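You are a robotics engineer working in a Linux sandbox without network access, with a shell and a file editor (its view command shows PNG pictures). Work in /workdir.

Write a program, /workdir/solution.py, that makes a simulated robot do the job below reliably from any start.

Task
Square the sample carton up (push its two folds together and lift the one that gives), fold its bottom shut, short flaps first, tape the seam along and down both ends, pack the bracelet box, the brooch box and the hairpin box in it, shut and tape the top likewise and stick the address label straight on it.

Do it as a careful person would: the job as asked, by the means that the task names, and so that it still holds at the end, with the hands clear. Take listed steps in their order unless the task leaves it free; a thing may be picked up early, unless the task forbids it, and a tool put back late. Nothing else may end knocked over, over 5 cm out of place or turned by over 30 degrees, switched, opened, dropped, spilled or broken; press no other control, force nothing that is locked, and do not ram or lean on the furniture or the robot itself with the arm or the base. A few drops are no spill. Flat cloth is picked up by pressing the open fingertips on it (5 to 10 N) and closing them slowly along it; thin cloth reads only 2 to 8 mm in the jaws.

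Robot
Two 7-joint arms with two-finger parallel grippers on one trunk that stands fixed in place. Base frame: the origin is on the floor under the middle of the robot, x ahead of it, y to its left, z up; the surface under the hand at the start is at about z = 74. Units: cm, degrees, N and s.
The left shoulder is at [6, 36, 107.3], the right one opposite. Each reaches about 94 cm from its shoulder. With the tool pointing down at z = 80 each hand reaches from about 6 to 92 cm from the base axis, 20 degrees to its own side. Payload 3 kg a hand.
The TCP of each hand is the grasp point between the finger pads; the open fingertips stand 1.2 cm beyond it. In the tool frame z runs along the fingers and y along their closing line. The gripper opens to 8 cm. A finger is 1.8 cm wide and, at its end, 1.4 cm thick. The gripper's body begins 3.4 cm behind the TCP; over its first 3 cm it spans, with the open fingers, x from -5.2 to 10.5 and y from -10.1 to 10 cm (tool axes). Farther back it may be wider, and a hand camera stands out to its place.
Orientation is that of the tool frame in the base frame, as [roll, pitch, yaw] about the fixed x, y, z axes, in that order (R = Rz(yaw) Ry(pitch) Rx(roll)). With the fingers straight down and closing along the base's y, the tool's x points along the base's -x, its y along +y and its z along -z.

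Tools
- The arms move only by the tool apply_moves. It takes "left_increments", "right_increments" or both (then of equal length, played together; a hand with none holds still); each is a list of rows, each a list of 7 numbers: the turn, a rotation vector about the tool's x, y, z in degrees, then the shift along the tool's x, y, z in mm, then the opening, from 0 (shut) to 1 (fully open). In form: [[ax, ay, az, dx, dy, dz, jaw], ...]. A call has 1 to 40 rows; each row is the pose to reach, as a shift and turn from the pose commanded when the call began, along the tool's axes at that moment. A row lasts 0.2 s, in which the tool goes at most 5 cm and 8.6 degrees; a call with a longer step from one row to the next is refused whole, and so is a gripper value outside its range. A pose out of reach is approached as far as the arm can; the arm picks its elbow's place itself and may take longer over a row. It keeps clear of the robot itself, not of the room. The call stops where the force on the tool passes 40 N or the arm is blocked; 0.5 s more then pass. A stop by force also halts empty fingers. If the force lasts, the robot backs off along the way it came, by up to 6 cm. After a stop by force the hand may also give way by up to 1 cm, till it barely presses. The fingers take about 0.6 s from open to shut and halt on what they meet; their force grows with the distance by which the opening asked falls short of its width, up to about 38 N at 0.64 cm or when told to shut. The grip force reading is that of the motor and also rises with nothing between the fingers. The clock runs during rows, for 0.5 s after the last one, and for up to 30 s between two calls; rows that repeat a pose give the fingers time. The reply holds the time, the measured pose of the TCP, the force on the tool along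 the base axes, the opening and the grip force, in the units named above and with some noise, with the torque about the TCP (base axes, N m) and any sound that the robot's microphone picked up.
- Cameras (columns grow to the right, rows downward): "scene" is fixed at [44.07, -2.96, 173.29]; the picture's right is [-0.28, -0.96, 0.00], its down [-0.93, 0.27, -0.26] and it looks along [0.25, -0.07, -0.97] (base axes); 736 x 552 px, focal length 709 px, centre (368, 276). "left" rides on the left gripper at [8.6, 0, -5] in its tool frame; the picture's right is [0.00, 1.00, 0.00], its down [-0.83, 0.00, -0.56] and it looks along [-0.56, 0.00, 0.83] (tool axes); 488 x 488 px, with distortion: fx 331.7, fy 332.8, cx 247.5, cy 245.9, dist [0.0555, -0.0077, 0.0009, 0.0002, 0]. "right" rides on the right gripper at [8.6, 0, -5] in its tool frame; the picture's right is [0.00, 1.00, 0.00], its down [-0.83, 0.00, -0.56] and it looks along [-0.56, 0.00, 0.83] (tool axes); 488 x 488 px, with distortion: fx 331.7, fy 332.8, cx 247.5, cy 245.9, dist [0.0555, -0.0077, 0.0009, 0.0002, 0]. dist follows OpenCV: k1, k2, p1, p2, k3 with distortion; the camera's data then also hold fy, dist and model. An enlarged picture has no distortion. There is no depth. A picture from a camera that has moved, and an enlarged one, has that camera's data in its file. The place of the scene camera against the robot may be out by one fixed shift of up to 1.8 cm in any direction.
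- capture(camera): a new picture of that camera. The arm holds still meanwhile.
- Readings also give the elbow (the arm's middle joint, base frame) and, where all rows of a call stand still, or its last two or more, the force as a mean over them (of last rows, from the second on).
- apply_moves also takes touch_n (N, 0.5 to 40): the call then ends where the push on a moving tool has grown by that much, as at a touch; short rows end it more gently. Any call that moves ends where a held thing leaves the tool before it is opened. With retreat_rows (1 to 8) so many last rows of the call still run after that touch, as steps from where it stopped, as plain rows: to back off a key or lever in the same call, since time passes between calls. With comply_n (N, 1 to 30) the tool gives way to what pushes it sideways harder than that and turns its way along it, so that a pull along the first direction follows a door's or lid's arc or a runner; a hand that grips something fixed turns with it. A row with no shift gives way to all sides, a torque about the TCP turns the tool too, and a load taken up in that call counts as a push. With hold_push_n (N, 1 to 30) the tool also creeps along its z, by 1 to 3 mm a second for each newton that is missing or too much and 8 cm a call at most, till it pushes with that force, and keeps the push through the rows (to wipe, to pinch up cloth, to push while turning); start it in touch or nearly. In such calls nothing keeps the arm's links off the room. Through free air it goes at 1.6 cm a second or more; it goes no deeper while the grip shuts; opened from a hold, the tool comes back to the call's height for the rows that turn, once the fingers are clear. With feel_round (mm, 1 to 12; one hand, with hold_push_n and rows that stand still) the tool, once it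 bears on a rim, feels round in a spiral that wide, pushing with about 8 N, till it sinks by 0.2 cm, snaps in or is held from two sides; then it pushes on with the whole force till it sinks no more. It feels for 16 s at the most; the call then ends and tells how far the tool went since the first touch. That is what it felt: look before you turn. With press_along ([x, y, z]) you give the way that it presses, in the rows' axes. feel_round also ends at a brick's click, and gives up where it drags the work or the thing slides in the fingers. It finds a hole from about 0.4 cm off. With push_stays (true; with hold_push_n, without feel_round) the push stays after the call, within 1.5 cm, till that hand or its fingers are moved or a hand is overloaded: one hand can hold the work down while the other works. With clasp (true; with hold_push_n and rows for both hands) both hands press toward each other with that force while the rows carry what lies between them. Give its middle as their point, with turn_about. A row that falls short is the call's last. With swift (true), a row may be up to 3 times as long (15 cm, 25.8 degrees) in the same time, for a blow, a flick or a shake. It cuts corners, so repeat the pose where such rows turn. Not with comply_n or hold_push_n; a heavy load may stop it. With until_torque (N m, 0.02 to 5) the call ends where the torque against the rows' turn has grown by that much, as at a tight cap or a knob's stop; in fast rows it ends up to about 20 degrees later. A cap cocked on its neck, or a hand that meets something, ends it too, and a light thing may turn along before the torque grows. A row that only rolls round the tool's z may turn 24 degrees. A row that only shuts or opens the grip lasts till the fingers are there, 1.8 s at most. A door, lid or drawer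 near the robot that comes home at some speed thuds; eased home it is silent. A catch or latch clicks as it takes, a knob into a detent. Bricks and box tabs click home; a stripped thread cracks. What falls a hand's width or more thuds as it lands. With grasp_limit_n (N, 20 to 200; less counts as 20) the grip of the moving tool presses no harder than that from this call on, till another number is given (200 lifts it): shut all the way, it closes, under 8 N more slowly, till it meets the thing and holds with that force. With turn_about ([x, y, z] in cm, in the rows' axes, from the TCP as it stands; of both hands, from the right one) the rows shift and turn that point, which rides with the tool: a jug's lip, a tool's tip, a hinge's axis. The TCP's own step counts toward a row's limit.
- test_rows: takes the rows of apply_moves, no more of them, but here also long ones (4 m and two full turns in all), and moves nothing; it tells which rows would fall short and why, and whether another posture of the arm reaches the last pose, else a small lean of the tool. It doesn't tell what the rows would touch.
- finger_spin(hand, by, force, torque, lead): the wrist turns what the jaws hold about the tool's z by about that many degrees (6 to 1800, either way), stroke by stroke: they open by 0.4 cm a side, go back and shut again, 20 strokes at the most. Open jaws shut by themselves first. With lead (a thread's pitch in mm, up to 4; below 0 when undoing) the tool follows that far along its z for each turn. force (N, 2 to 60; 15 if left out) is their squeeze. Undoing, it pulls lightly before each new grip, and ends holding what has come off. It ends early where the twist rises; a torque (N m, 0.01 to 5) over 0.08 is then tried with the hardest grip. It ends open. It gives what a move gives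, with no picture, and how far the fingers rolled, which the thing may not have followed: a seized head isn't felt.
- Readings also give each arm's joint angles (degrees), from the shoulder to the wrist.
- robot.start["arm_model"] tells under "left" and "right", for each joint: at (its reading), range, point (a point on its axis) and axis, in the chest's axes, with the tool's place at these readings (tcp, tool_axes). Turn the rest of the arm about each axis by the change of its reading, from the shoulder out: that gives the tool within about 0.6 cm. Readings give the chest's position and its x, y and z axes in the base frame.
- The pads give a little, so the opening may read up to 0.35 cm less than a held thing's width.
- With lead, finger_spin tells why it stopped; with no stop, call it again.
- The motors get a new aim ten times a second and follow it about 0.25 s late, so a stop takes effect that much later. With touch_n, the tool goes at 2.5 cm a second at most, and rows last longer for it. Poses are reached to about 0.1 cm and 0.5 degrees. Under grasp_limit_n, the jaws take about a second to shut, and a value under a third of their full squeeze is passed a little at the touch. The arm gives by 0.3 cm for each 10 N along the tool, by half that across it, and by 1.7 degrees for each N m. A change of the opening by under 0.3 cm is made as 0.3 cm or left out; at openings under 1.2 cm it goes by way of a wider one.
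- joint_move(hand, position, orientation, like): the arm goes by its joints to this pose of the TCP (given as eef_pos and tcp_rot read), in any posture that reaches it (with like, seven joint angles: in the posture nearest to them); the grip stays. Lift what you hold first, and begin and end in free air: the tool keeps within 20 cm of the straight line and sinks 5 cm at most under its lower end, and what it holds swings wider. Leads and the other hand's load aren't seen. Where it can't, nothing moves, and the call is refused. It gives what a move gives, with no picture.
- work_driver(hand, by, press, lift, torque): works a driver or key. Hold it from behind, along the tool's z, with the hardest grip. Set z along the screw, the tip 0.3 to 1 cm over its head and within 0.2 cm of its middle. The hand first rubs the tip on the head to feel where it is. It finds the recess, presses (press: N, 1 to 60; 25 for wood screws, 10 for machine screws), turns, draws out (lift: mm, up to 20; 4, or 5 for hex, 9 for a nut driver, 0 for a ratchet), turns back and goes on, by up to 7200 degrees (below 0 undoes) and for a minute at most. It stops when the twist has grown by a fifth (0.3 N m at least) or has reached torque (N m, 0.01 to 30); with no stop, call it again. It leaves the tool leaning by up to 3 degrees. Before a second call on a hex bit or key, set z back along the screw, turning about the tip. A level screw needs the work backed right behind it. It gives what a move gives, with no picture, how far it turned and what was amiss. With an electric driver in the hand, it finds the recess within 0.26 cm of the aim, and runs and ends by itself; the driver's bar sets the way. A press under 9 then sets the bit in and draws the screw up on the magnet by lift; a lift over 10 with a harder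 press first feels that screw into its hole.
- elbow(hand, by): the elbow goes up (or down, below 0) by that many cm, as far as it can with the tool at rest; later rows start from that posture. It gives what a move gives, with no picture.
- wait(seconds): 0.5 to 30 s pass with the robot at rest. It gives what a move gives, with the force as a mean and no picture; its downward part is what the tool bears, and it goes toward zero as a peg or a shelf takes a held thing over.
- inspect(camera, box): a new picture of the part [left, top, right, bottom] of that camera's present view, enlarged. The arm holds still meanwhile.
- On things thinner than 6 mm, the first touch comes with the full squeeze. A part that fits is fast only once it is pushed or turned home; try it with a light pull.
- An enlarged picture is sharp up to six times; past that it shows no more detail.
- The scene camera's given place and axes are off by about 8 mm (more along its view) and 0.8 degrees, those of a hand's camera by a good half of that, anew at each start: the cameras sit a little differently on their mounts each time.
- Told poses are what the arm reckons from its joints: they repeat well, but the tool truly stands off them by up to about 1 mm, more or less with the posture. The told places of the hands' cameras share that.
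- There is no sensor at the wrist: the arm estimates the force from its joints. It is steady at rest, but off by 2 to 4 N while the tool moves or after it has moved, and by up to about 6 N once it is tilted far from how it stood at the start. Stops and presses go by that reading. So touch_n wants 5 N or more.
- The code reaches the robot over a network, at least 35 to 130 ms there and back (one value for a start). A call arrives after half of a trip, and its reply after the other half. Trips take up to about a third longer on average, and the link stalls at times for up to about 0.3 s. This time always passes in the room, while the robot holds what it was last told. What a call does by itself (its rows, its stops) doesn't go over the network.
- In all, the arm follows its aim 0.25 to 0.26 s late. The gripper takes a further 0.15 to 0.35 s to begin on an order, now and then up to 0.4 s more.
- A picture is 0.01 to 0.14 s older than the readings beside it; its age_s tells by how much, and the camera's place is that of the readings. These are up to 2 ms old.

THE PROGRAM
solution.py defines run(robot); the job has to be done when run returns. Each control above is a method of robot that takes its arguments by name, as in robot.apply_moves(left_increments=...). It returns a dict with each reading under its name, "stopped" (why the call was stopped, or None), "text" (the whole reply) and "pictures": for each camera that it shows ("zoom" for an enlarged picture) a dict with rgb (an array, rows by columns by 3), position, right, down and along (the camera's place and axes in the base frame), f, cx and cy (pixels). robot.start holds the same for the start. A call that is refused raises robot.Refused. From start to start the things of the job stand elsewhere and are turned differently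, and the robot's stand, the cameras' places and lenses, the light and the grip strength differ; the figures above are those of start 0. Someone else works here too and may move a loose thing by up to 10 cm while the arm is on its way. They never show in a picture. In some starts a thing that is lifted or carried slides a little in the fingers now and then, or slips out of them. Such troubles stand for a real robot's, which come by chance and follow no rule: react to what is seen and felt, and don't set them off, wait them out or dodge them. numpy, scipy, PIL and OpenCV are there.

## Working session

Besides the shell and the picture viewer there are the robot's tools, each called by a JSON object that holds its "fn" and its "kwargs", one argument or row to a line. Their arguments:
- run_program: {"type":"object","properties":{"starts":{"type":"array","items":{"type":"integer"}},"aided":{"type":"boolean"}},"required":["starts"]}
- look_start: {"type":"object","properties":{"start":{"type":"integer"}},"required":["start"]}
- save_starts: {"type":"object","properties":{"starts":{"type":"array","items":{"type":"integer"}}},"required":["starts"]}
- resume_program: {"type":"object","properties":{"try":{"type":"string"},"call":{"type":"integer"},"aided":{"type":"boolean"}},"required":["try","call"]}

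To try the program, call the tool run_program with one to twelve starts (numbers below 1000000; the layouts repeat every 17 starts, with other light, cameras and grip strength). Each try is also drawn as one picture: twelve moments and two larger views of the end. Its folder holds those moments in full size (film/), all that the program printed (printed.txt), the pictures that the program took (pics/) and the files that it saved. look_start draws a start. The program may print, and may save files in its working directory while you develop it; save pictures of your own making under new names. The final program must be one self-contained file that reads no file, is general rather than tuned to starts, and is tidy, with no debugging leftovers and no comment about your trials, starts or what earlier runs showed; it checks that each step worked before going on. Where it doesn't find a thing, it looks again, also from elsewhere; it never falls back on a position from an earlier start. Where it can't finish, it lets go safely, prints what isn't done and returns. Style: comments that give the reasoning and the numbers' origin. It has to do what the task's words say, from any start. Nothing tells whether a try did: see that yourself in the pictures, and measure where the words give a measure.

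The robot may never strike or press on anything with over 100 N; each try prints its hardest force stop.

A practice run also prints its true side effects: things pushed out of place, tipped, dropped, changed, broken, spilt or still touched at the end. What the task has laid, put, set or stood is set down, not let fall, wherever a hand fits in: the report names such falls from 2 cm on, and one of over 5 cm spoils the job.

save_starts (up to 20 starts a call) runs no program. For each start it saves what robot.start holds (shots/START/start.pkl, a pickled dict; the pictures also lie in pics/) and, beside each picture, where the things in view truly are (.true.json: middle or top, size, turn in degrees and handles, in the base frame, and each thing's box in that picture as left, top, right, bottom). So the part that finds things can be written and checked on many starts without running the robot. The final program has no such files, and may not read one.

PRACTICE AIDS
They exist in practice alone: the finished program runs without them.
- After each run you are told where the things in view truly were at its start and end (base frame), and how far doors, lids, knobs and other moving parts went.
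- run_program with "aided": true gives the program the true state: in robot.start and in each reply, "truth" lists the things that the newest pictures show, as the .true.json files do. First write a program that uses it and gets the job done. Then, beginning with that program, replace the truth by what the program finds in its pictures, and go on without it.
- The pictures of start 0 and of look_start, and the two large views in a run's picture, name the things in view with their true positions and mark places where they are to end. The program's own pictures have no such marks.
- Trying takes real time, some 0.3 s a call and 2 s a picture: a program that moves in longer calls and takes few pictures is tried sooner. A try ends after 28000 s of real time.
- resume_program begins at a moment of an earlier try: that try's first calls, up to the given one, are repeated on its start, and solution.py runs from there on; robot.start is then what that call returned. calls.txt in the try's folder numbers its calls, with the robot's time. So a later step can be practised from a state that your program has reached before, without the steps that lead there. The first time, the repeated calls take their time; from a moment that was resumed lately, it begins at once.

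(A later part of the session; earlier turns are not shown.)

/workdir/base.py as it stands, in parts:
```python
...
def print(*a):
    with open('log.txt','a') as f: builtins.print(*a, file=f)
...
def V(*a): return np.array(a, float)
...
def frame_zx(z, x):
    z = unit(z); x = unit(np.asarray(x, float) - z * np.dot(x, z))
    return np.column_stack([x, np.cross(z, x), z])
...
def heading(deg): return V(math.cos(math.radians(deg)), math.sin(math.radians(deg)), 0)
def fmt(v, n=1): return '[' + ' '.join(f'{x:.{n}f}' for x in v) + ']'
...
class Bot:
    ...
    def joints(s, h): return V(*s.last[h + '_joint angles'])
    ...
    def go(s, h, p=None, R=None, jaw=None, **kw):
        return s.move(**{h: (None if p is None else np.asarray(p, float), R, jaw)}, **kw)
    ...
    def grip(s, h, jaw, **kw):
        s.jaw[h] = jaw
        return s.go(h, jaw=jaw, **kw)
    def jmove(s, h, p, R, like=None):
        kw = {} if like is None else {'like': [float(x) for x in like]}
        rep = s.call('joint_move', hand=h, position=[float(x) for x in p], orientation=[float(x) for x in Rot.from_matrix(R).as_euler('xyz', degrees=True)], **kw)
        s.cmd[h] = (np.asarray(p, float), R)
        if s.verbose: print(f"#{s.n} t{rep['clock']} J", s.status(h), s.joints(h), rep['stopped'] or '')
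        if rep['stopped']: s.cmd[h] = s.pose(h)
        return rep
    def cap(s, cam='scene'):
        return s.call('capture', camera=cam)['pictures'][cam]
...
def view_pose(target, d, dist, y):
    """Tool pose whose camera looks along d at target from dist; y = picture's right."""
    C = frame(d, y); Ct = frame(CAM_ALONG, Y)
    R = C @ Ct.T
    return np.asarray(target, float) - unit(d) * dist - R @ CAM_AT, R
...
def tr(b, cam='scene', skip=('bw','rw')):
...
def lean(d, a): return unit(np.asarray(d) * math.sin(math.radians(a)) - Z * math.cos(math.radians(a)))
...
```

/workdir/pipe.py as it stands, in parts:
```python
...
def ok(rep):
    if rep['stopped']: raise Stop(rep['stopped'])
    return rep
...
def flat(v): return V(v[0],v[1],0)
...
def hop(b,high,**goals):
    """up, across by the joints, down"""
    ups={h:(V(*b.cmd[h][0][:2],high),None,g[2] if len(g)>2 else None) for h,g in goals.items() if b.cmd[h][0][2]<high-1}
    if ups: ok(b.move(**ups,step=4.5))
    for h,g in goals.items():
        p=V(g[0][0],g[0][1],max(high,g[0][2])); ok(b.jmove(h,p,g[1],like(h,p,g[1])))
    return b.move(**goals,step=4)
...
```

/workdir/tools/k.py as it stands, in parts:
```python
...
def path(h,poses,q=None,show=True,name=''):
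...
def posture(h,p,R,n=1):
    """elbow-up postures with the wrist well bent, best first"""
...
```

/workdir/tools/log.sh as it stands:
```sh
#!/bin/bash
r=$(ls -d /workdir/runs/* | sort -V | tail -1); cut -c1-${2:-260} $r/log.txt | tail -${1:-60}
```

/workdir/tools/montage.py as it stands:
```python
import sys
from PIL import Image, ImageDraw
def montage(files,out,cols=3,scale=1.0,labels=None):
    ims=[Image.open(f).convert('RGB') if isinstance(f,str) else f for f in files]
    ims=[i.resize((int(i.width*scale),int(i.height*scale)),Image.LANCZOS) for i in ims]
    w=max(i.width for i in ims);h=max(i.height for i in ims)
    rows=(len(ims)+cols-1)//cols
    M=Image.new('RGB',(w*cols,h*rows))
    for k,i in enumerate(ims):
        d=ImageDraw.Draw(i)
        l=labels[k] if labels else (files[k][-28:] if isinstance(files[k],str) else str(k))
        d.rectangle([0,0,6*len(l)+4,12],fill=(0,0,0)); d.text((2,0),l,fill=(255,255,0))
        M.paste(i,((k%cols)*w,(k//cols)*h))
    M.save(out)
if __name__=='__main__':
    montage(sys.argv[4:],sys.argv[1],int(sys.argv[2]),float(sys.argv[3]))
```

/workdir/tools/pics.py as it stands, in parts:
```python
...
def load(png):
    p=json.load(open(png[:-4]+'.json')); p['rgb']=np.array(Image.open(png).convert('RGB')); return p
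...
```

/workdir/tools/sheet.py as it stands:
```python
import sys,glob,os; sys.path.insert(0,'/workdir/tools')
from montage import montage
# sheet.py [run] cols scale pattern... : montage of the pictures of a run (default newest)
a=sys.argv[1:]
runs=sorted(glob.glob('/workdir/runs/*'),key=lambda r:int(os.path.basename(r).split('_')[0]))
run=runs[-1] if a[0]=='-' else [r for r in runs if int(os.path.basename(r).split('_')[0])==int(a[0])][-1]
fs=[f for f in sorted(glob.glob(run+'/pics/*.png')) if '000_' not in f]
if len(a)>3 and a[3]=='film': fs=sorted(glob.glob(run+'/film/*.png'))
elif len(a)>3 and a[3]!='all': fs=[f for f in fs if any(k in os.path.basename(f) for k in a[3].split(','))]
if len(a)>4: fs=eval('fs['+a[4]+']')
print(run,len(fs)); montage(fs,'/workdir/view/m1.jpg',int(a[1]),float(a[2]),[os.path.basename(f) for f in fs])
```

{"fn": "resume_program", "kwargs": {
  "try": "061_start4",
  "call": 347,
  "aided": true
}}

```text
start 4: the program ran to its end; ended at 643 s after 17 calls; force stops 1, the hardest at 43 N; side effects: sample carton front top is still touched; picture: runs/062_start4/film.png
truly, at the start (base frame, cm): sample carton middle [66.5, -14.0, 74.2], turned -93.0 degrees; bracelet box middle [68.0, 6.8, 75.6], turned 150.0 degrees; sample carton inside top [62.3, -13.8, 81.8], turned -93.0 degrees; brooch box middle [51.8, 11.8, 75.8], turned -61.0 degrees; hairpin box middle [51.0, 26.4, 75.5], turned 151.0 degrees; address label middle [78.5, 17.6, 81.5], turned -98.0 degrees; sample carton back bottom flap middle [57.1, -28.5, 75.1], turned to 0.0 degrees (shut 90.0, open 0.0); sample carton front bottom flap middle [57.9, -13.5, 74.2], turned to 0.0 degrees (shut 90.0, open 0.0); sample carton left bottom flap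 middle [58.5, -10.1, 74.8], turned to 0.0 degrees (shut 90.0, open 0.0); sample carton back wall middle [65.7, -29.0, 75.1], turned to 178.0 degrees (shut 90.0, open 0.0); sample carton left wall middle [66.7, -10.5, 74.8], turned to 2.0 degrees (shut 90.0, open 0.0); sample carton back top flap middle [74.3, -29.5, 75.1], turned to 0.0 degrees (shut 90.0, open 0.0); label feeder middle [81.0, 17.2, 77.7], turned -98.0 degrees; sample carton front top flap middle [75.2, -14.5, 74.2], turned to 0.0 degrees (shut 90.0, open 0.0); sample carton left top flap middle [75.0, -11.0, 74.8], turned to 0.0 degrees (shut 90.0, open 0.0); blue tape gun middle [68.7, -51.2, 76.9], turned 13.0 degrees
truly, at the end (base frame, cm): sample carton middle [63.0, -6.5, 79.0], turned -52.0 degrees; address label middle [78.5, 17.6, 81.5], turned -98.0 degrees; sample carton left top flap middle [52.7, -5.5, 83.2], turned to 93.3 degrees (shut 90.0, open 0.0); sample carton front top flap middle [60.0, -8.8, 83.8], turned to 90.4 degrees (shut 90.0, open 0.0); sample carton back top flap middle [54.3, -14.1, 83.8], turned to 90.3 degrees (shut 90.0, open 0.0); sample carton left wall middle [50.2, -2.7, 79.0], turned to 87.4 degrees (shut 90.0, open 0.0); sample carton back wall middle [51.3, -16.4, 79.0], turned to 92.6 degrees (shut 90.0, open 0.0); sample carton right top flap middle [61.6, -17.3, 83.3], turned to 92.0 degrees (shut 90.0, open 0.0); sample carton right wall middle [64.1, -20.3, 79.0], turned to 87.4 degrees (shut 90.0, open 0.0); label feeder middle [81.0, 17.2, 77.7], turned -98.0 degrees; blue tape gun middle [68.8, -51.3, 76.9], turned 13.0 degrees
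truly, parts that move: sample carton back bottom flap turns from 90 (shut) to 0 (open) degrees: 0 at the start, 0 to 0 on the way, 0 at the end; sample carton front bottom flap turns from 90 (shut) to 0 (open) degrees: 0 at the start, 0 to 0 on the way, 0 at the end; sample carton left bottom flap turns from 90 (shut) to 0 (open) degrees: 0 at the start, 0 to 0 on the way, 0 at the end; sample carton back wall turns from 90 (shut) to 0 (open) degrees: 178 at the start, 92.6 to 178 on the way, 92.6 at the end; sample carton left wall turns from 90 (shut) to 0 (open) degrees: 2 at the start, 2 to 87.4 on the way, 87.4 at the end; sample carton back top flap turns from 90 (shut) to 0 (open) degrees: 0 at the start, 0 to 90.4 on the way, 90.3 at the end; sample carton front top flap turns from 90 (shut) to 0 (open) degrees: 0 at the start, 0 to 90.4 on the way, 90.4 at the end; sample carton left top flap turns from 90 (shut) to 0 (open) degrees: 0 at the start, 0 to 93.3 on the way, 93.3 at the end
```

```bash
cd /workdir && tools/log.sh; ls runs/062*/pics; python tools/sheet.py - 3 0.8 all
```

```text
#1 t621.8 R [45.0 -45.0 104.0] e0.1/0 F[0 -1 0] w4.8/0 
   T C[61.3, -5.5, 79.0] y-55.0 t90 bt=90 ft=90 lt=93 lw=87 rt=92
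#7 t623.3 L [45.0 30.0 104.1] e0.0/0 F[0 0 1] w8.0/0 
#8 t624.5 R [45.0 -45.0 104.0] e0.1/0 F[0 -1 -0] w8.0/0 
REF it found no way there; nothing moved
#10 t625.7 R [45.0 -45.0 104.0] e0.1/0 F[0 -1 0] w8.0/0 
#11 t630.3 J L [39.9 11.6 89.2] e0.0/0 F[-2 2 8] w8.0/0 [ 109.6  -51.5 -107.4  161.2  135.5   43.   -33.6] 
#13 t637.9 J L [63.0 17.6 90.3] e0.0/0 F[-1 1 4] w8.0/0 [  31.4   18.8   -8.7  133.9 -150.9   47.9  -10.8] 
#15 t643.0 J L [53.6 -5.5 88.4] e22.7/153 F[-2 -1 12] w7.8/0 [ 18.7  35.   14.1 101.7  41.2  61.3 -31.5] stopped (left hand): the force on the tool passed its limit at 43 N (the readings are from after the stop); the commanded pose is now the measured one
419_scene.json
419_scene.png
421_scene.json
421_scene.png
422_scene.json
422_scene.png
423_zoom.json
423_zoom.png
424_zoom.json
424_zoom.png
425_zoom.json
425_zoom.png
431_left.json
431_left.png
433_left.json
433_left.png
435_left.json
435_left.png
436_zoom.json
436_zoom.png
/workdir/runs/062_start4 10
```

View /workdir/view/m1.jpg

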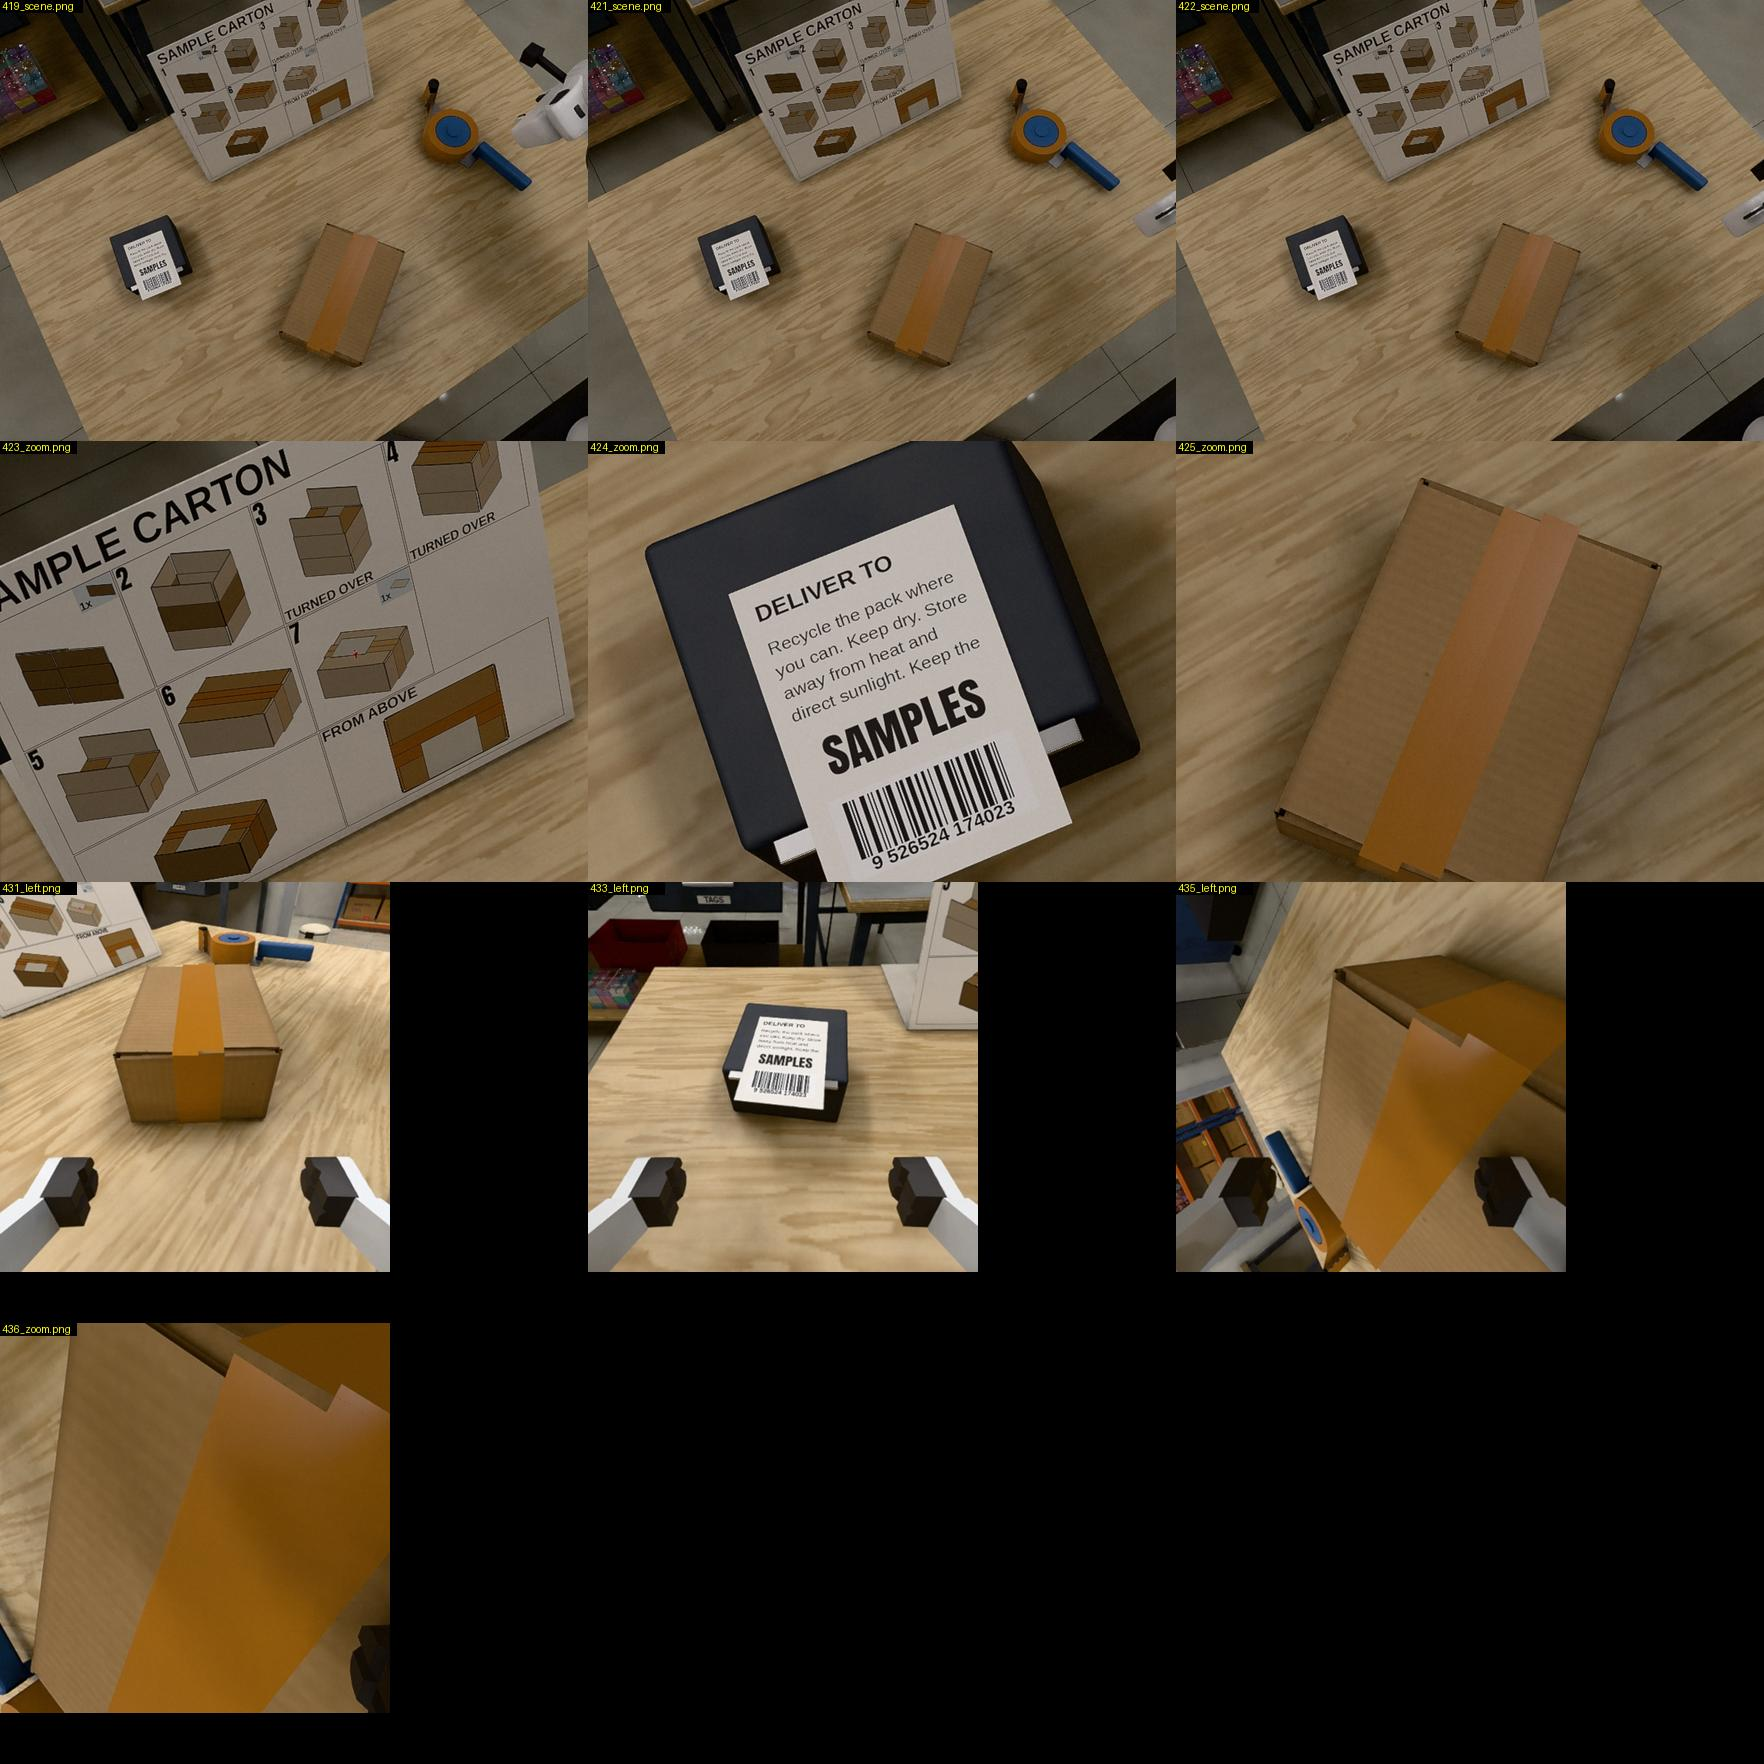

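```bash
cd /workdir
cat >> pipe.py <<'EOF'

def edge_R(u,le):
    """fingers leaning along u, closing line in the vertical plane, camera on the left"""
    return frame_zx(lean(u,le),np.cross(Z,u))
def look(b,h,target,d,dist,y):
    pv,Rv=view_pose(target,d,dist,y)
    ok(hop(b,max(108,pv[2]),**{h:(pv,Rv)})); return b.cap(h)
EOF
cat > solution.py <<'EOF'
import sys; sys.path.insert(0,'/workdir')
from pipe import *
def run(robot):
    b = Bot(robot)
    try:
        tr(b); a=heading(b.truth['sample carton']['yaw']); n=np.cross(Z,a); c=flat(b.truth['sample carton']['centre'])-7.68*n+0.35*a; t=-a
        lb=b.truth['address label']; u=heading(lb['yaw']+90); E=V(*lb['centre'])-5.7*u
        b.grip('right',1)
        look(b,'right',E+3*u+2*Z,Y-0.6*Z,30,X)
        R=edge_R(u,50); tip=E+1.6*u
        P=lambda d,jaw: (tip+d-1.2*R[:,2],R,jaw)
        ok(hop(b,104,left=P(-5*u+2*Z,0.45))); print(b.joints('left'))
        ok(b.go('left',*P(0*u,0.45),step=1)); b.cap('right'); b.cap('left')
        b.grip('left',0,hold=5); b.cap('right'); b.cap('left')
        for d in (2*Z,5*Z+1*u,9*Z+2*u,14*Z+2*u):
            ok(b.go('left',*P(d,0),step=1,hold=2)); b.cap('right'); tr(b); print(b.truth['address label'])
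        b.cap('left')
    except Stop as e: print('STOP',e); tr(b)
    except robot.Refused as e: print('REFUSED',e); tr(b)
EOF
```

```text
(no output)
```

{"fn": "resume_program", "kwargs": {
  "try": "061_start4",
  "call": 347,
  "aided": true
}}

```text
start 4: the program ran to its end; ended at 630 s after 9 calls; force stops 0; side effects: none; picture: runs/063_start4/film.png
truly, at the start (base frame, cm): sample carton middle [66.5, -14.0, 74.2], turned -93.0 degrees; bracelet box middle [68.0, 6.8, 75.6], turned 150.0 degrees; sample carton inside top [62.3, -13.8, 81.8], turned -93.0 degrees; brooch box middle [51.8, 11.8, 75.8], turned -61.0 degrees; hairpin box middle [51.0, 26.4, 75.5], turned 151.0 degrees; address label middle [78.5, 17.6, 81.5], turned -98.0 degrees; sample carton back bottom flap middle [57.1, -28.5, 75.1], turned to 0.0 degrees (shut 90.0, open 0.0); sample carton front bottom flap middle [57.9, -13.5, 74.2], turned to 0.0 degrees (shut 90.0, open 0.0); sample carton left bottom flap middle [58.5, -10.1, 74.8], turned to 0.0 degrees (shut 90.0, open 0.0); sample carton back wall middle [65.7, -29.0, 75.1], turned to 178.0 degrees (shut 90.0, open 0.0); sample carton left wall middle [66.7, -10.5, 74.8], turned to 2.0 degrees (shut 90.0, open 0.0); sample carton back top flap middle [74.3, -29.5, 75.1], turned to 0.0 degrees (shut 90.0, open 0.0); label feeder middle [81.0, 17.2, 77.7], turned -98.0 degrees; sample carton front top flap middle [75.2, -14.5, 74.2], turned to 0.0 degrees (shut 90.0, open 0.0); sample carton left top flap middle [75.0, -11.0, 74.8], turned to 0.0 degrees (shut 90.0, open 0.0); blue tape gun middle [68.7, -51.2, 76.9], turned 13.0 degrees
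truly, at the end (base frame, cm): sample carton middle [61.3, -5.5, 79.0], turned -55.0 degrees; address label middle [78.5, 17.6, 81.5], turned -98.0 degrees; label feeder middle [81.0, 17.2, 77.7], turned -98.0 degrees; sample carton front top flap middle [58.2, -7.7, 83.8], turned to 90.4 degrees (shut 90.0, open 0.0); sample carton right top flap middle [59.3, -16.3, 83.3], turned to 92.0 degrees (shut 90.0, open 0.0); sample carton right wall middle [61.6, -19.3, 79.0], turned to 87.4 degrees (shut 90.0, open 0.0); sample carton left top flap middle [51.1, -4.0, 83.2], turned to 93.0 degrees (shut 90.0, open 0.0); sample carton back top flap middle [52.2, -12.6, 83.8], turned to 90.3 degrees (shut 90.0, open 0.0); sample carton left wall middle [48.8, -1.0, 79.0], turned to 87.4 degrees (shut 90.0, open 0.0); leaflet middle [99.8, -21.3, 87.3], turned -91.0 degrees; sample carton back wall middle [49.1, -14.8, 79.0], turned to 92.6 degrees (shut 90.0, open 0.0)
truly, parts that move: sample carton back bottom flap turns from 90 (shut) to 0 (open) degrees: 0 at the start, 0 to 0 on the way, 0 at the end; sample carton front bottom flap turns from 90 (shut) to 0 (open) degrees: 0 at the start, 0 to 0 on the way, 0 at the end; sample carton left bottom flap turns from 90 (shut) to 0 (open) degrees: 0 at the start, 0 to 0 on the way, 0 at the end; sample carton back wall turns from 90 (shut) to 0 (open) degrees: 178 at the start, 92.6 to 178 on the way, 92.6 at the end; sample carton left wall turns from 90 (shut) to 0 (open) degrees: 2 at the start, 2 to 87.4 on the way, 87.4 at the end; sample carton back top flap turns from 90 (shut) to 0 (open) degrees: 0 at the start, 0 to 90.3 on the way, 90.3 at the end; sample carton front top flap turns from 90 (shut) to 0 (open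) degrees: 0 at the start, 0 to 90.4 on the way, 90.4 at the end; sample carton left top flap turns from 90 (shut) to 0 (open) degrees: 0 at the start, 0 to 93 on the way, 93 at the end
```

```bash
cd /workdir && tools/log.sh; python tools/sheet.py - 4 0.8 right,left
```

```text
   T C[61.3, -5.5, 79.0] y-55.0 t90 bt=90 ft=90 lt=93 lw=87 rt=92
#2 t615.4 R [63.5 -54.2 96.6] e0.0/0 F[-1 1 0] w8.0/0 
#3 t616.6 R [63.4 -54.2 108.0] e0.1/0 F[0 1 -1] w8.0/0 
#4 t623.3 J R [75.8 -2.4 108.0] e0.1/0 F[2 -1 -1] w8.0/0 [-26.3  58.2  59.2  82.7  58.9  54.8  60.9] 
#5 t624.9 R [75.9 -2.4 90.6] e0.1/0 F[4 -1 -0] w8.0/0 
#7 t627.9 J L [68.6 19.1 104.0] e0.1/0 F[-2 2 4] w4.8/0 [ 52.2  13.6 -35.3 132.7  10.6 -13.1 -88.2] 
#8 t630.1 L [68.6 19.0 87.0] e2.7/0 F[-4 0 3] w3.5/0  left hand out of reach, approached as far as the arm can: row 5 (row 5: joint 6 at its end (1 is at the shoulder); short by 2.7 cm and 0.0 degrees)
   SHORT left [ 35.6  36.9 -19.5 128.9   3.1 -32.4 -76.2]
STOP short
   T C[61.3, -5.5, 79.0] y-55.0 t90 bt=90 ft=90 lt=93 lw=87 rt=92
/workdir/runs/063_start4 1
```

View /workdir/view/m1.jpg

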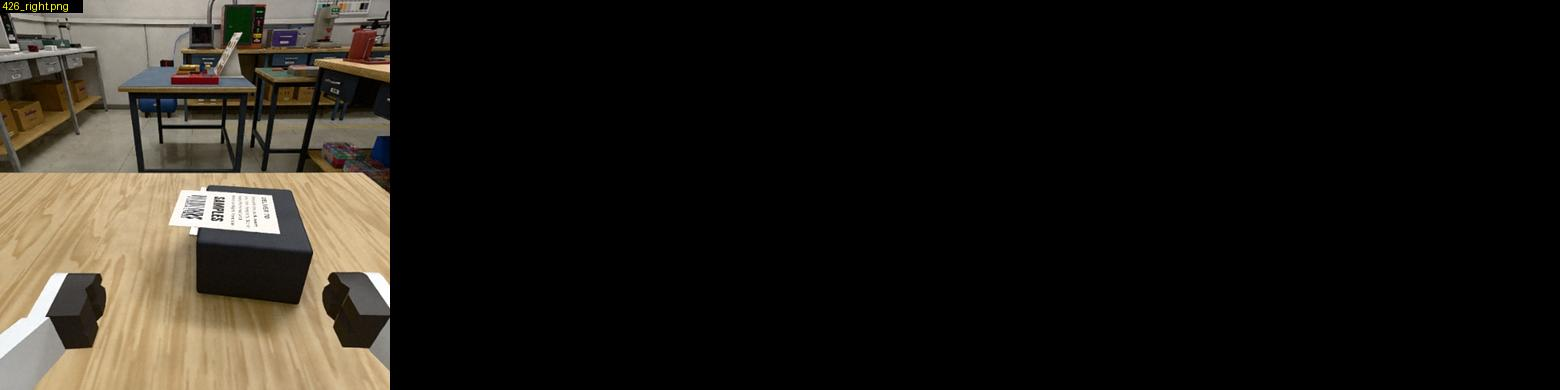

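```bash
cd /workdir && python tools/layouts.py 2>/dev/null | head -40; cat > tools/labk.py <<'EOF'
import sys; sys.path.insert(0,'/workdir/tools')
from k import *
import json,glob
for s in range(17):
    T={}
    for f in glob.glob(f'/workdir/shots/{s}/**/*.true.json',recursive=True):
        d=json.load(open(f)); d=d if isinstance(d,list) else d.get('things',d)
        for t in d: T[t['name']]=t
    if 'address label' not in T: print(s,'none'); continue
    lb=T['address label']; u=heading(lb['yaw']+90); E=V(*lb['centre'])-5.7*u
    for sg in (1,):
        R=frame_zx(lean(u,50),sg*np.cross(Z,u))
        o=posture('left',E+0.7*u+0.8*Z,R,2)
        print(s,fmt(E),lb['yaw'],sg,[ (round(m),fmt(q,0),fmt(e,0)) for m,q,e in o])
EOF
python tools/labk.py
```

```text
0 [67.6 20.3 81.5] -100.0 1 [(17, '[-49 63 61 118 -146 37 11]', '[31 54 118]'), (17, '[-44 56 55 117 -146 32 18]', '[32 51 121]')]
1 [74.1 0.5 81.5] -65.0 1 [(44, '[26 53 9 82 -83 46 27]', '[33 22 120]'), (44, '[23 54 13 82 -85 48 28]', '[33 23 120]')]
2 [78.7 -2.8 81.5] -84.0 1 [(33, '[18 62 17 70 -93 34 13]', '[35 24 115]'), (33, '[10 65 30 70 -103 41 12]', '[36 26 114]')]
3 [79.1 -0.7 81.5] -92.0 1 [(32, '[3 65 36 74 -111 35 8]', '[37 30 114]'), (30, '[7 63 29 73 -107 31 10]', '[37 28 115]')]
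4 [72.9 18.4 81.5] -98.0 1 [(23, '[-36 60 53 106 -139 32 13]', '[34 48 119]'), (23, '[-37 61 54 106 -140 33 11]', '[34 49 118]')]
5 [77.1 13.6 81.5] -93.0 1 [(32, '[-23 61 47 94 -129 33 13]', '[36 42 118]'), (29, '[-18 57 41 93 -128 30 17]', '[36 40 119]')]
6 [79.4 -2.4 81.5] -95.0 1 [(30, '[4 67 35 70 -110 32 5]', '[37 29 113]'), (27, '[8 65 28 70 -105 29 6]', '[37 28 114]')]
7 [83.9 3.7 81.5] -115.0 1 [(9, '[-5 76 39 61 -97 11 -33]', '[39 34 108]'), (8, '[-4 76 36 61 -95 10 -33]', '[39 33 109]')]
8 [72.1 3.0 81.5] -115.0 1 [(23, '[77 72 -57 93 134 25 -172]', '[20 7 113]'), (23, '[77 71 -57 93 134 25 -172]', '[20 7 113]')]
9 [85.4 10.2 81.5] -78.0 1 [(31, '[0 67 29 67 -102 36 8]', '[38 32 113]'), (29, '[7 64 17 67 -93 31 9]', '[37 30 114]')]
10 [79.2 8.5 81.5] -89.0 1 [(34, '[-12 63 43 85 -121 37 12]', '[37 37 116]'), (32, '[-8 60 37 84 -118 34 14]', '[37 36 117]')]
11 [82.8 10.1 81.5] -98.0 1 [(23, '[-12 68 41 75 -118 24 -1]', '[38 37 113]'), (20, '[-9 66 36 74 -116 22 1]', '[38 36 114]')]
12 [83.0 3.3 81.5] -62.0 1 [(31, '[31 66 -7 59 -60 41 11]', '[34 20 112]'), (31, '[31 66 -7 59 -60 41 11]', '[34 20 112]')]
13 [72.7 4.1 81.5] -96.0 1 [(35, '[-14 59 47 96 -128 38 17]', '[37 37 119]'), (33, '[-9 56 40 95 -125 34 20]', '[36 35 120]')]
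14 [75.1 11.5 81.5] -108.0 1 [(24, '[72 72 -58 95 135 26 -172]', '[22 8 113]'), (24, '[72 72 -58 95 135 26 -172]', '[22 8 113]')]
15 [80.5 7.2 81.5] -74.0 1 [(37, '[1 61 31 78 -105 44 18]', '[37 31 117]'), (35, '[11 57 16 78 -95 37 20]', '[36 28 118]')]
16 [76.1 -0.7 81.5] -86.0 1 [(38, '[6 59 31 81 -108 39 18]', '[36 28 118]'), (36, '[2 62 38 82 -112 43 17]', '[37 30 117]')]
```

```bash
cd /workdir && python - <<'EOF'
s=open('solution.py').read()
s=s.replace("ok(hop(b,104,left=P(-5*u+2*Z,0.45)))","b.grip('left',0.45); ok(b.jmove('left',*P(-5*u+18*Z,0)[:2],like=[-36,50,53,106,-135,32,13])); print(b.joints('left')); ok(b.go('left',*P(-4*u+1*Z,0.45)))")
open('solution.py','w').write(s)
EOF
```

```text
(no output)
```

{"fn": "resume_program", "kwargs": {
  "try": "061_start4",
  "call": 347,
  "aided": true
}}

```text
start 4: the program ran to its end; ended at 645 s after 28 calls; force stops 0; side effects: sample label is still touched; picture: runs/064_start4/film.png
truly, at the start (base frame, cm): sample carton middle [66.5, -14.0, 74.2], turned -93.0 degrees; bracelet box middle [68.0, 6.8, 75.6], turned 150.0 degrees; sample carton inside top [62.3, -13.8, 81.8], turned -93.0 degrees; brooch box middle [51.8, 11.8, 75.8], turned -61.0 degrees; hairpin box middle [51.0, 26.4, 75.5], turned 151.0 degrees; address label middle [78.5, 17.6, 81.5], turned -98.0 degrees; sample carton back bottom flap middle [57.1, -28.5, 75.1], turned to 0.0 degrees (shut 90.0, open 0.0); sample carton front bottom flap middle [57.9, -13.5, 74.2], turned to 0.0 degrees (shut 90.0, open 0.0); sample carton left bottom flap middle [58.5, -10.1, 74.8], turned to 0.0 degrees (shut 90.0, open 0.0); sample carton back wall middle [65.7, -29.0, 75.1], turned to 178.0 degrees (shut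 90.0, open 0.0); sample carton left wall middle [66.7, -10.5, 74.8], turned to 2.0 degrees (shut 90.0, open 0.0); sample carton back top flap middle [74.3, -29.5, 75.1], turned to 0.0 degrees (shut 90.0, open 0.0); label feeder middle [81.0, 17.2, 77.7], turned -98.0 degrees; sample carton front top flap middle [75.2, -14.5, 74.2], turned to 0.0 degrees (shut 90.0, open 0.0); sample carton left top flap middle [75.0, -11.0, 74.8], turned to 0.0 degrees (shut 90.0, open 0.0); blue tape gun middle [68.7, -51.2, 76.9], turned 13.0 degrees
truly, at the end (base frame, cm): sample carton middle [61.3, -5.5, 79.0], turned -55.0 degrees; address label middle [79.2, 17.4, 92.0], turned -98.0 degrees; label feeder middle [81.1, 17.2, 77.7], turned -98.0 degrees; sample carton front top flap middle [58.2, -7.7, 83.8], turned to 90.4 degrees (shut 90.0, open 0.0); sample carton right top flap middle [59.3, -16.3, 83.3], turned to 92.0 degrees (shut 90.0, open 0.0); sample carton front bottom flap middle [58.2, -7.7, 74.2], turned to 90.0 degrees (shut 90.0, open 0.0); sample carton right wall middle [61.6, -19.3, 79.0], turned to 87.4 degrees (shut 90.0, open 0.0); sample carton left top flap middle [51.1, -4.0, 83.2], turned to 93.0 degrees (shut 90.0, open 0.0); sample carton back top flap middle [52.2, -12.6, 83.8], turned to 90.3 degrees (shut 90.0, open 0.0); sample carton left wall middle [48.8, -1.0, 79.0], turned to 87.4 degrees (shut 90.0, open 0.0); leaflet middle [99.8, -21.3, 87.3], turned -91.0 degrees; sample carton back wall middle [49.1, -14.8, 79.0], turned to 92.6 degrees (shut 90.0, open 0.0)
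truly, parts that move: sample carton back bottom flap turns from 90 (shut) to 0 (open) degrees: 0 at the start, 0 to 0 on the way, 0 at the end; sample carton front bottom flap turns from 90 (shut) to 0 (open) degrees: 0 at the start, 0 to 90 on the way, 90 at the end; sample carton left bottom flap turns from 90 (shut) to 0 (open) degrees: 0 at the start, 0 to 0 on the way, 0 at the end; sample carton back wall turns from 90 (shut) to 0 (open) degrees: 178 at the start, 92.6 to 178 on the way, 92.6 at the end; sample carton left wall turns from 90 (shut) to 0 (open) degrees: 2 at the start, 2 to 87.4 on the way, 87.4 at the end; sample carton back top flap turns from 90 (shut) to 0 (open) degrees: 0 at the start, 0 to 90.3 on the way, 90.3 at the end; sample carton front top flap turns from 90 (shut) to 0 (open) degrees: 0 at the start, 0 to 90.4 on the way, 90.4 at the end; sample carton left top flap turns from 90 (shut) to 0 (open) degrees: 0 at the start, 0 to 93 on the way, 93 at the end
```

```bash
cd /workdir && tools/log.sh; python tools/sheet.py - 4 0.8 right,left
```

```text
   T C[61.3, -5.5, 79.0] y-55.0 t90 bt=90 ft=90 lt=93 lw=87 rt=92
#2 t615.4 R [63.5 -54.2 96.6] e0.0/0 F[-1 1 0] w8.0/0 
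#3 t616.6 R [63.4 -54.2 108.0] e0.1/0 F[0 1 -1] w8.0/0 
#4 t623.3 J R [75.8 -2.4 108.0] e0.1/0 F[2 -1 -1] w8.0/0 [-26.3  58.2  59.2  82.7  58.9  54.8  60.9] 
#5 t624.9 R [75.9 -2.4 90.6] e0.1/0 F[4 -1 -0] w8.0/0 
#7 t626.3 L [45.0 30.0 104.0] e0.0/0 F[-1 1 -0] w3.6/0 
#8 t630.1 J L [68.6 19.0 100.3] e0.0/0 F[-3 -0 3] w3.6/0 [ -55.9   38.    72.9  121.6 -114.    28.2    0. ] 
[ -55.9   38.    72.9  121.6 -114.    28.2    0. ]
#9 t632.0 L [69.6 18.8 83.3] e0.0/0 F[-3 0 3] w3.6/0 
[ -44.    59.2   59.   115.7 -141.8   36.9   13.3]
#10 t633.6 L [73.5 18.3 82.3] e0.1/0 F[-3 1 3] w3.6/0 
#13 t636.9 L [73.5 18.3 82.6] e0.4/1 F[-3 4 10] w0.6/16 
#16 t638.5 L [73.5 18.2 84.3] e0.1/0 F[-2 0 3] w0.0/28 
   T C[61.3, -5.5, 79.0] y-55.0 t90 bt=90 ft=90 lt=93 lw=87 rt=92
{'name': 'address label', 'centre': [78.7, 17.5, 82.9], 'size': [7.6, 11.4, 0.0], 'yaw': -98.0, 'tilt': 4, 'foot_top_z': [81.5, 84.3]}
#19 t640.4 L [74.5 18.2 87.3] e0.0/0 F[-2 -0 2] w0.0/28 
   T C[61.3, -5.5, 79.0] y-55.0 t90 bt=90 ft=90 lt=93 lw=87 rt=92
{'name': 'address label', 'centre': [79.4, 17.4, 84.4], 'size': [7.6, 11.4, 0.0], 'yaw': -98.0, 'tilt': 30, 'foot_top_z': [81.5, 87.3]}
#22 t642.5 L [75.5 18.0 91.3] e0.0/0 F[-3 0 3] w0.0/28 
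   T C[61.3, -5.5, 79.0] y-55.0 t90 bt=90 ft=90 lt=93 lw=87 rt=92
{'name': 'address label', 'centre': [79.3, 17.4, 87.0], 'size': [7.6, 11.4, 0.0], 'yaw': -98.0, 'tilt': 51, 'foot_top_z': [82.8, 91.3]}
#25 t644.5 L [75.5 18.0 96.3] e0.1/0 F[-1 -0 3] w0.0/28 
   T C[61.3, -5.5, 79.0] y-55.0 t90 bt=90 ft=90 lt=93 lw=87 rt=92
{'name': 'address label', 'centre': [79.2, 17.4, 92.0], 'size': [7.6, 11.4, 0.0], 'yaw': -98.0, 'tilt': 51, 'foot_top_z': [87.7, 96.2]}
/workdir/runs/064_start4 10
```

View /workdir/view/m1.jpg

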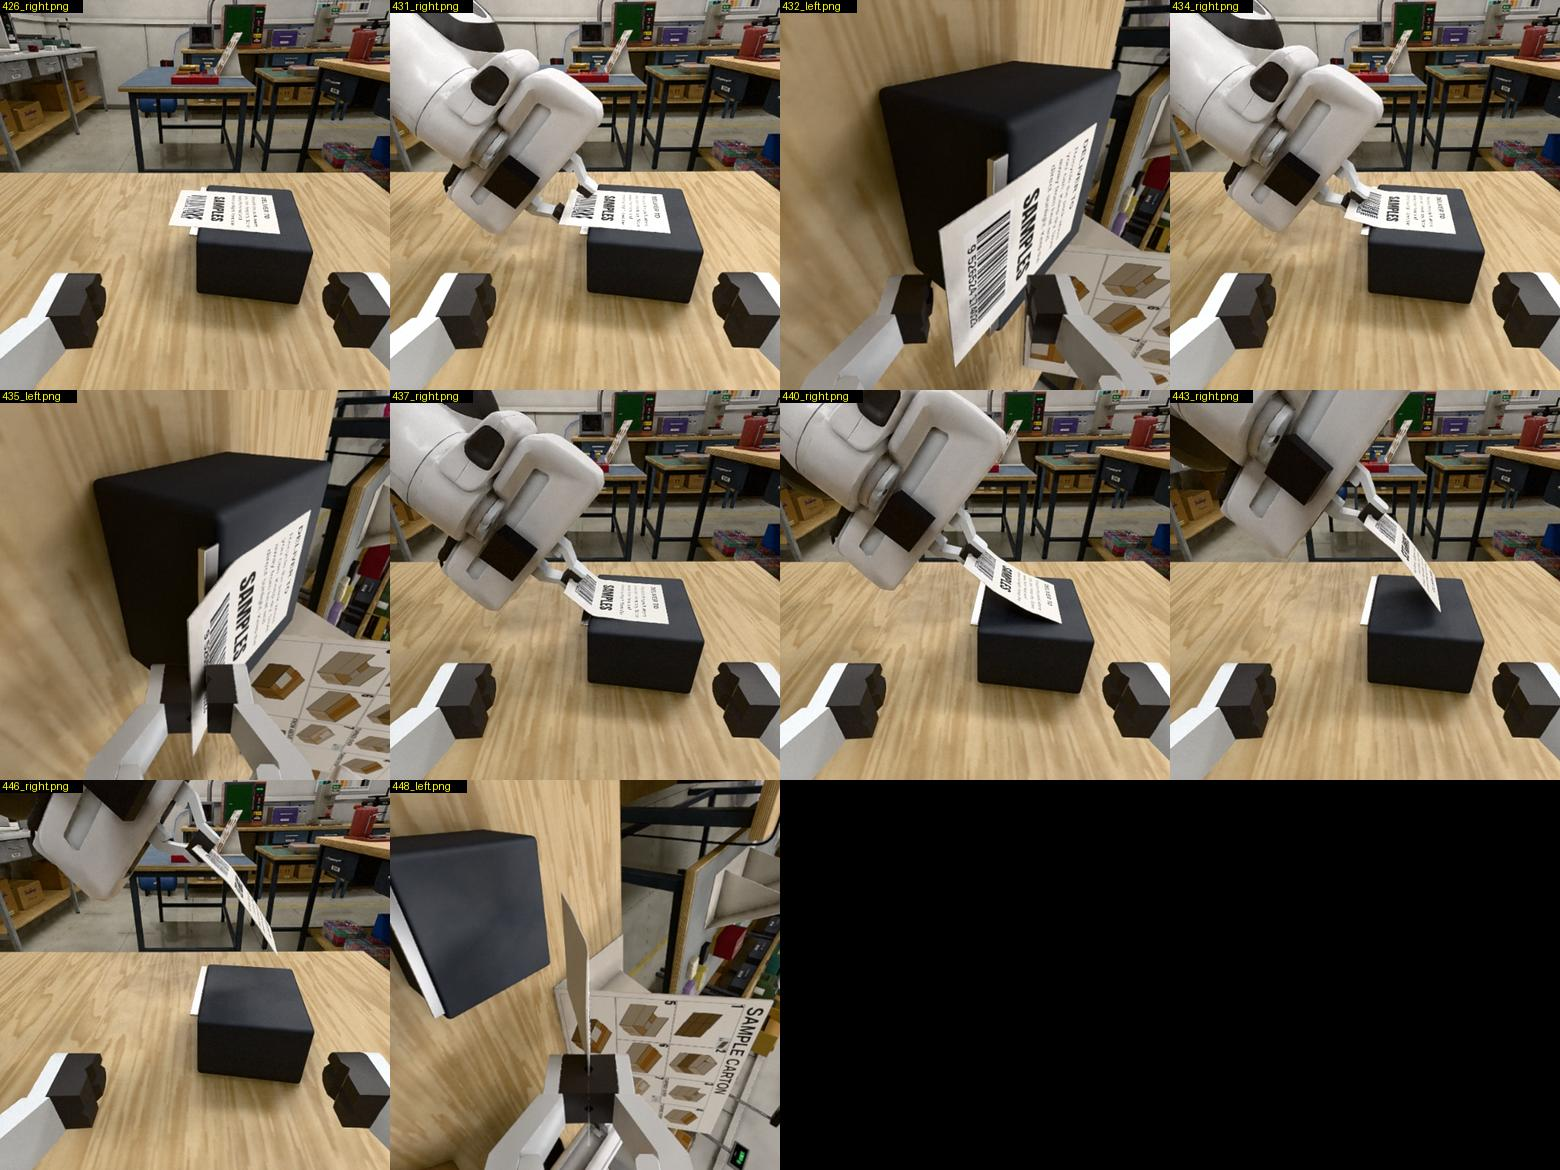

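```bash
cd /workdir
tail -1 runs/064_start4/calls.txt; cat > solution.py <<'EOF'
import sys; sys.path.insert(0,'/workdir')
from pipe import *
def run(robot):
    b = Bot(robot); b.jaw['left']=0
    try:
        tr(b); a=heading(b.truth['sample carton']['yaw']); n=np.cross(Z,a); c=flat(b.truth['sample carton']['centre'])-7.68*n+0.35*a; t=-a
        def lab():
            b.cap('right'); l=b.truth['address label']; d=V(*l['centre'])-c; print('  label',round(d@a,1),round(d@n,1),l['centre'][2],l['yaw'],l['tilt'],l['foot_top_z'])
        look(b,'right',c+3*n+86*Z,n-0.2*a-0.5*Z,32,a)
        R=edge_R(a,50); P=lambda s,z,jaw=0: (c+3.84*n+s*a+(84+z)*Z,R,jaw)
        ok(b.go('left',*P(-1.5,13))); print(b.joints('left')); lab()
        for s,z in ((-1.5,8.8),(-1.8,8.2),(-3,6),(-4.2,4),(-4.8,2.6)):
            ok(b.go('left',*P(s,z),step=0.7,hold=2)); lab(); 
        print(b.joints('left'))
        ok(b.go('left',*P(-4.8,2.6,0.12),hold=4)); lab()
        ok(b.go('left',*P(-6.3,2.8,0.12),step=0.4)); lab()
        ok(b.go('left',*P(-8.3,3.5,0.12),step=0.4)); lab()
        ok(b.go('left',*P(-11,8,0.12),step=1)); lab(); tr(b)
    except Stop as e: print('STOP',e); tr(b)
    except robot.Refused as e: print('REFUSED',e); tr(b)
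EOF
```

```text
375 644.7 s capture
```

{"fn": "resume_program", "kwargs": {
  "try": "064_start4",
  "call": 375,
  "aided": true
}}

```text
start 4: the program ran to its end; ended at 671 s after 26 calls; force stops 0; side effects: none; picture: runs/065_start4/film.png
truly, at the start (base frame, cm): sample carton middle [66.5, -14.0, 74.2], turned -93.0 degrees; bracelet box middle [68.0, 6.8, 75.6], turned 150.0 degrees; sample carton inside top [62.3, -13.8, 81.8], turned -93.0 degrees; brooch box middle [51.8, 11.8, 75.8], turned -61.0 degrees; hairpin box middle [51.0, 26.4, 75.5], turned 151.0 degrees; address label middle [78.5, 17.6, 81.5], turned -98.0 degrees; sample carton back bottom flap middle [57.1, -28.5, 75.1], turned to 0.0 degrees (shut 90.0, open 0.0); sample carton front bottom flap middle [57.9, -13.5, 74.2], turned to 0.0 degrees (shut 90.0, open 0.0); sample carton left bottom flap middle [58.5, -10.1, 74.8], turned to 0.0 degrees (shut 90.0, open 0.0); sample carton back wall middle [65.7, -29.0, 75.1], turned to 178.0 degrees (shut 90.0, open 0.0); sample carton left wall middle [66.7, -10.5, 74.8], turned to 2.0 degrees (shut 90.0, open 0.0); sample carton back top flap middle [74.3, -29.5, 75.1], turned to 0.0 degrees (shut 90.0, open 0.0); label feeder middle [81.0, 17.2, 77.7], turned -98.0 degrees; sample carton front top flap middle [75.2, -14.5, 74.2], turned to 0.0 degrees (shut 90.0, open 0.0); sample carton left top flap middle [75.0, -11.0, 74.8], turned to 0.0 degrees (shut 90.0, open 0.0); blue tape gun middle [68.7, -51.2, 76.9], turned 13.0 degrees
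truly, at the end (base frame, cm): sample carton middle [56.1, 2.7, 79.0], turned -35.0 degrees; address label middle [54.4, -0.9, 84.1], turned -125.0 degrees; sample carton front top flap middle [53.9, -0.5, 83.8], turned to 90.4 degrees (shut 90.0, open 0.0); sample carton left top flap middle [46.0, 0.6, 83.2], turned to 93.0 degrees (shut 90.0, open 0.0); sample carton back top flap middle [50.0, -7.2, 83.8], turned to 90.3 degrees (shut 90.0, open 0.0); sample carton right top flap middle [57.9, -8.2, 83.3], turned to 92.0 degrees (shut 90.0, open 0.0); sample carton left wall middle [42.8, 2.6, 79.0], turned to 87.4 degrees (shut 90.0, open 0.0); sample carton back wall middle [47.8, -10.3, 79.0], turned to 92.6 degrees (shut 90.0, open 0.0); sample carton front bottom flap middle [53.9, -0.5, 74.2], turned to 90.0 degrees (shut 90.0, open 0.0); sample carton right wall middle [61.1, -10.3, 79.0], turned to 87.4 degrees (shut 90.0, open 0.0); sample carton back bottom flap middle [50.0, -7.2, 74.2], turned to 90.0 degrees (shut 90.0, open 0.0); label feeder middle [81.1, 17.2, 77.7], turned -98.0 degrees; blue tape gun middle [68.8, -51.3, 76.9], turned 13.0 degrees
truly, parts that move: sample carton back bottom flap turns from 90 (shut) to 0 (open) degrees: 0 at the start, 0 to 90 on the way, 90 at the end; sample carton front bottom flap turns from 90 (shut) to 0 (open) degrees: 0 at the start, 0 to 90 on the way, 90 at the end; sample carton left bottom flap turns from 90 (shut) to 0 (open) degrees: 0 at the start, 0 to 0 on the way, 0 at the end; sample carton back wall turns from 90 (shut) to 0 (open) degrees: 178 at the start, 92.6 to 178 on the way, 92.6 at the end; sample carton left wall turns from 90 (shut) to 0 (open) degrees: 2 at the start, 2 to 87.4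 on the way, 87.4 at the end; sample carton back top flap turns from 90 (shut) to 0 (open) degrees: 0 at the start, 0 to 90.3 on the way, 90.3 at the end; sample carton front top flap turns from 90 (shut) to 0 (open) degrees: 0 at the start, 0 to 90.4 on the way, 90.4 at the end; sample carton left top flap turns from 90 (shut) to 0 (open) degrees: 0 at the start, 0 to 93 on the way, 93 at the end
```

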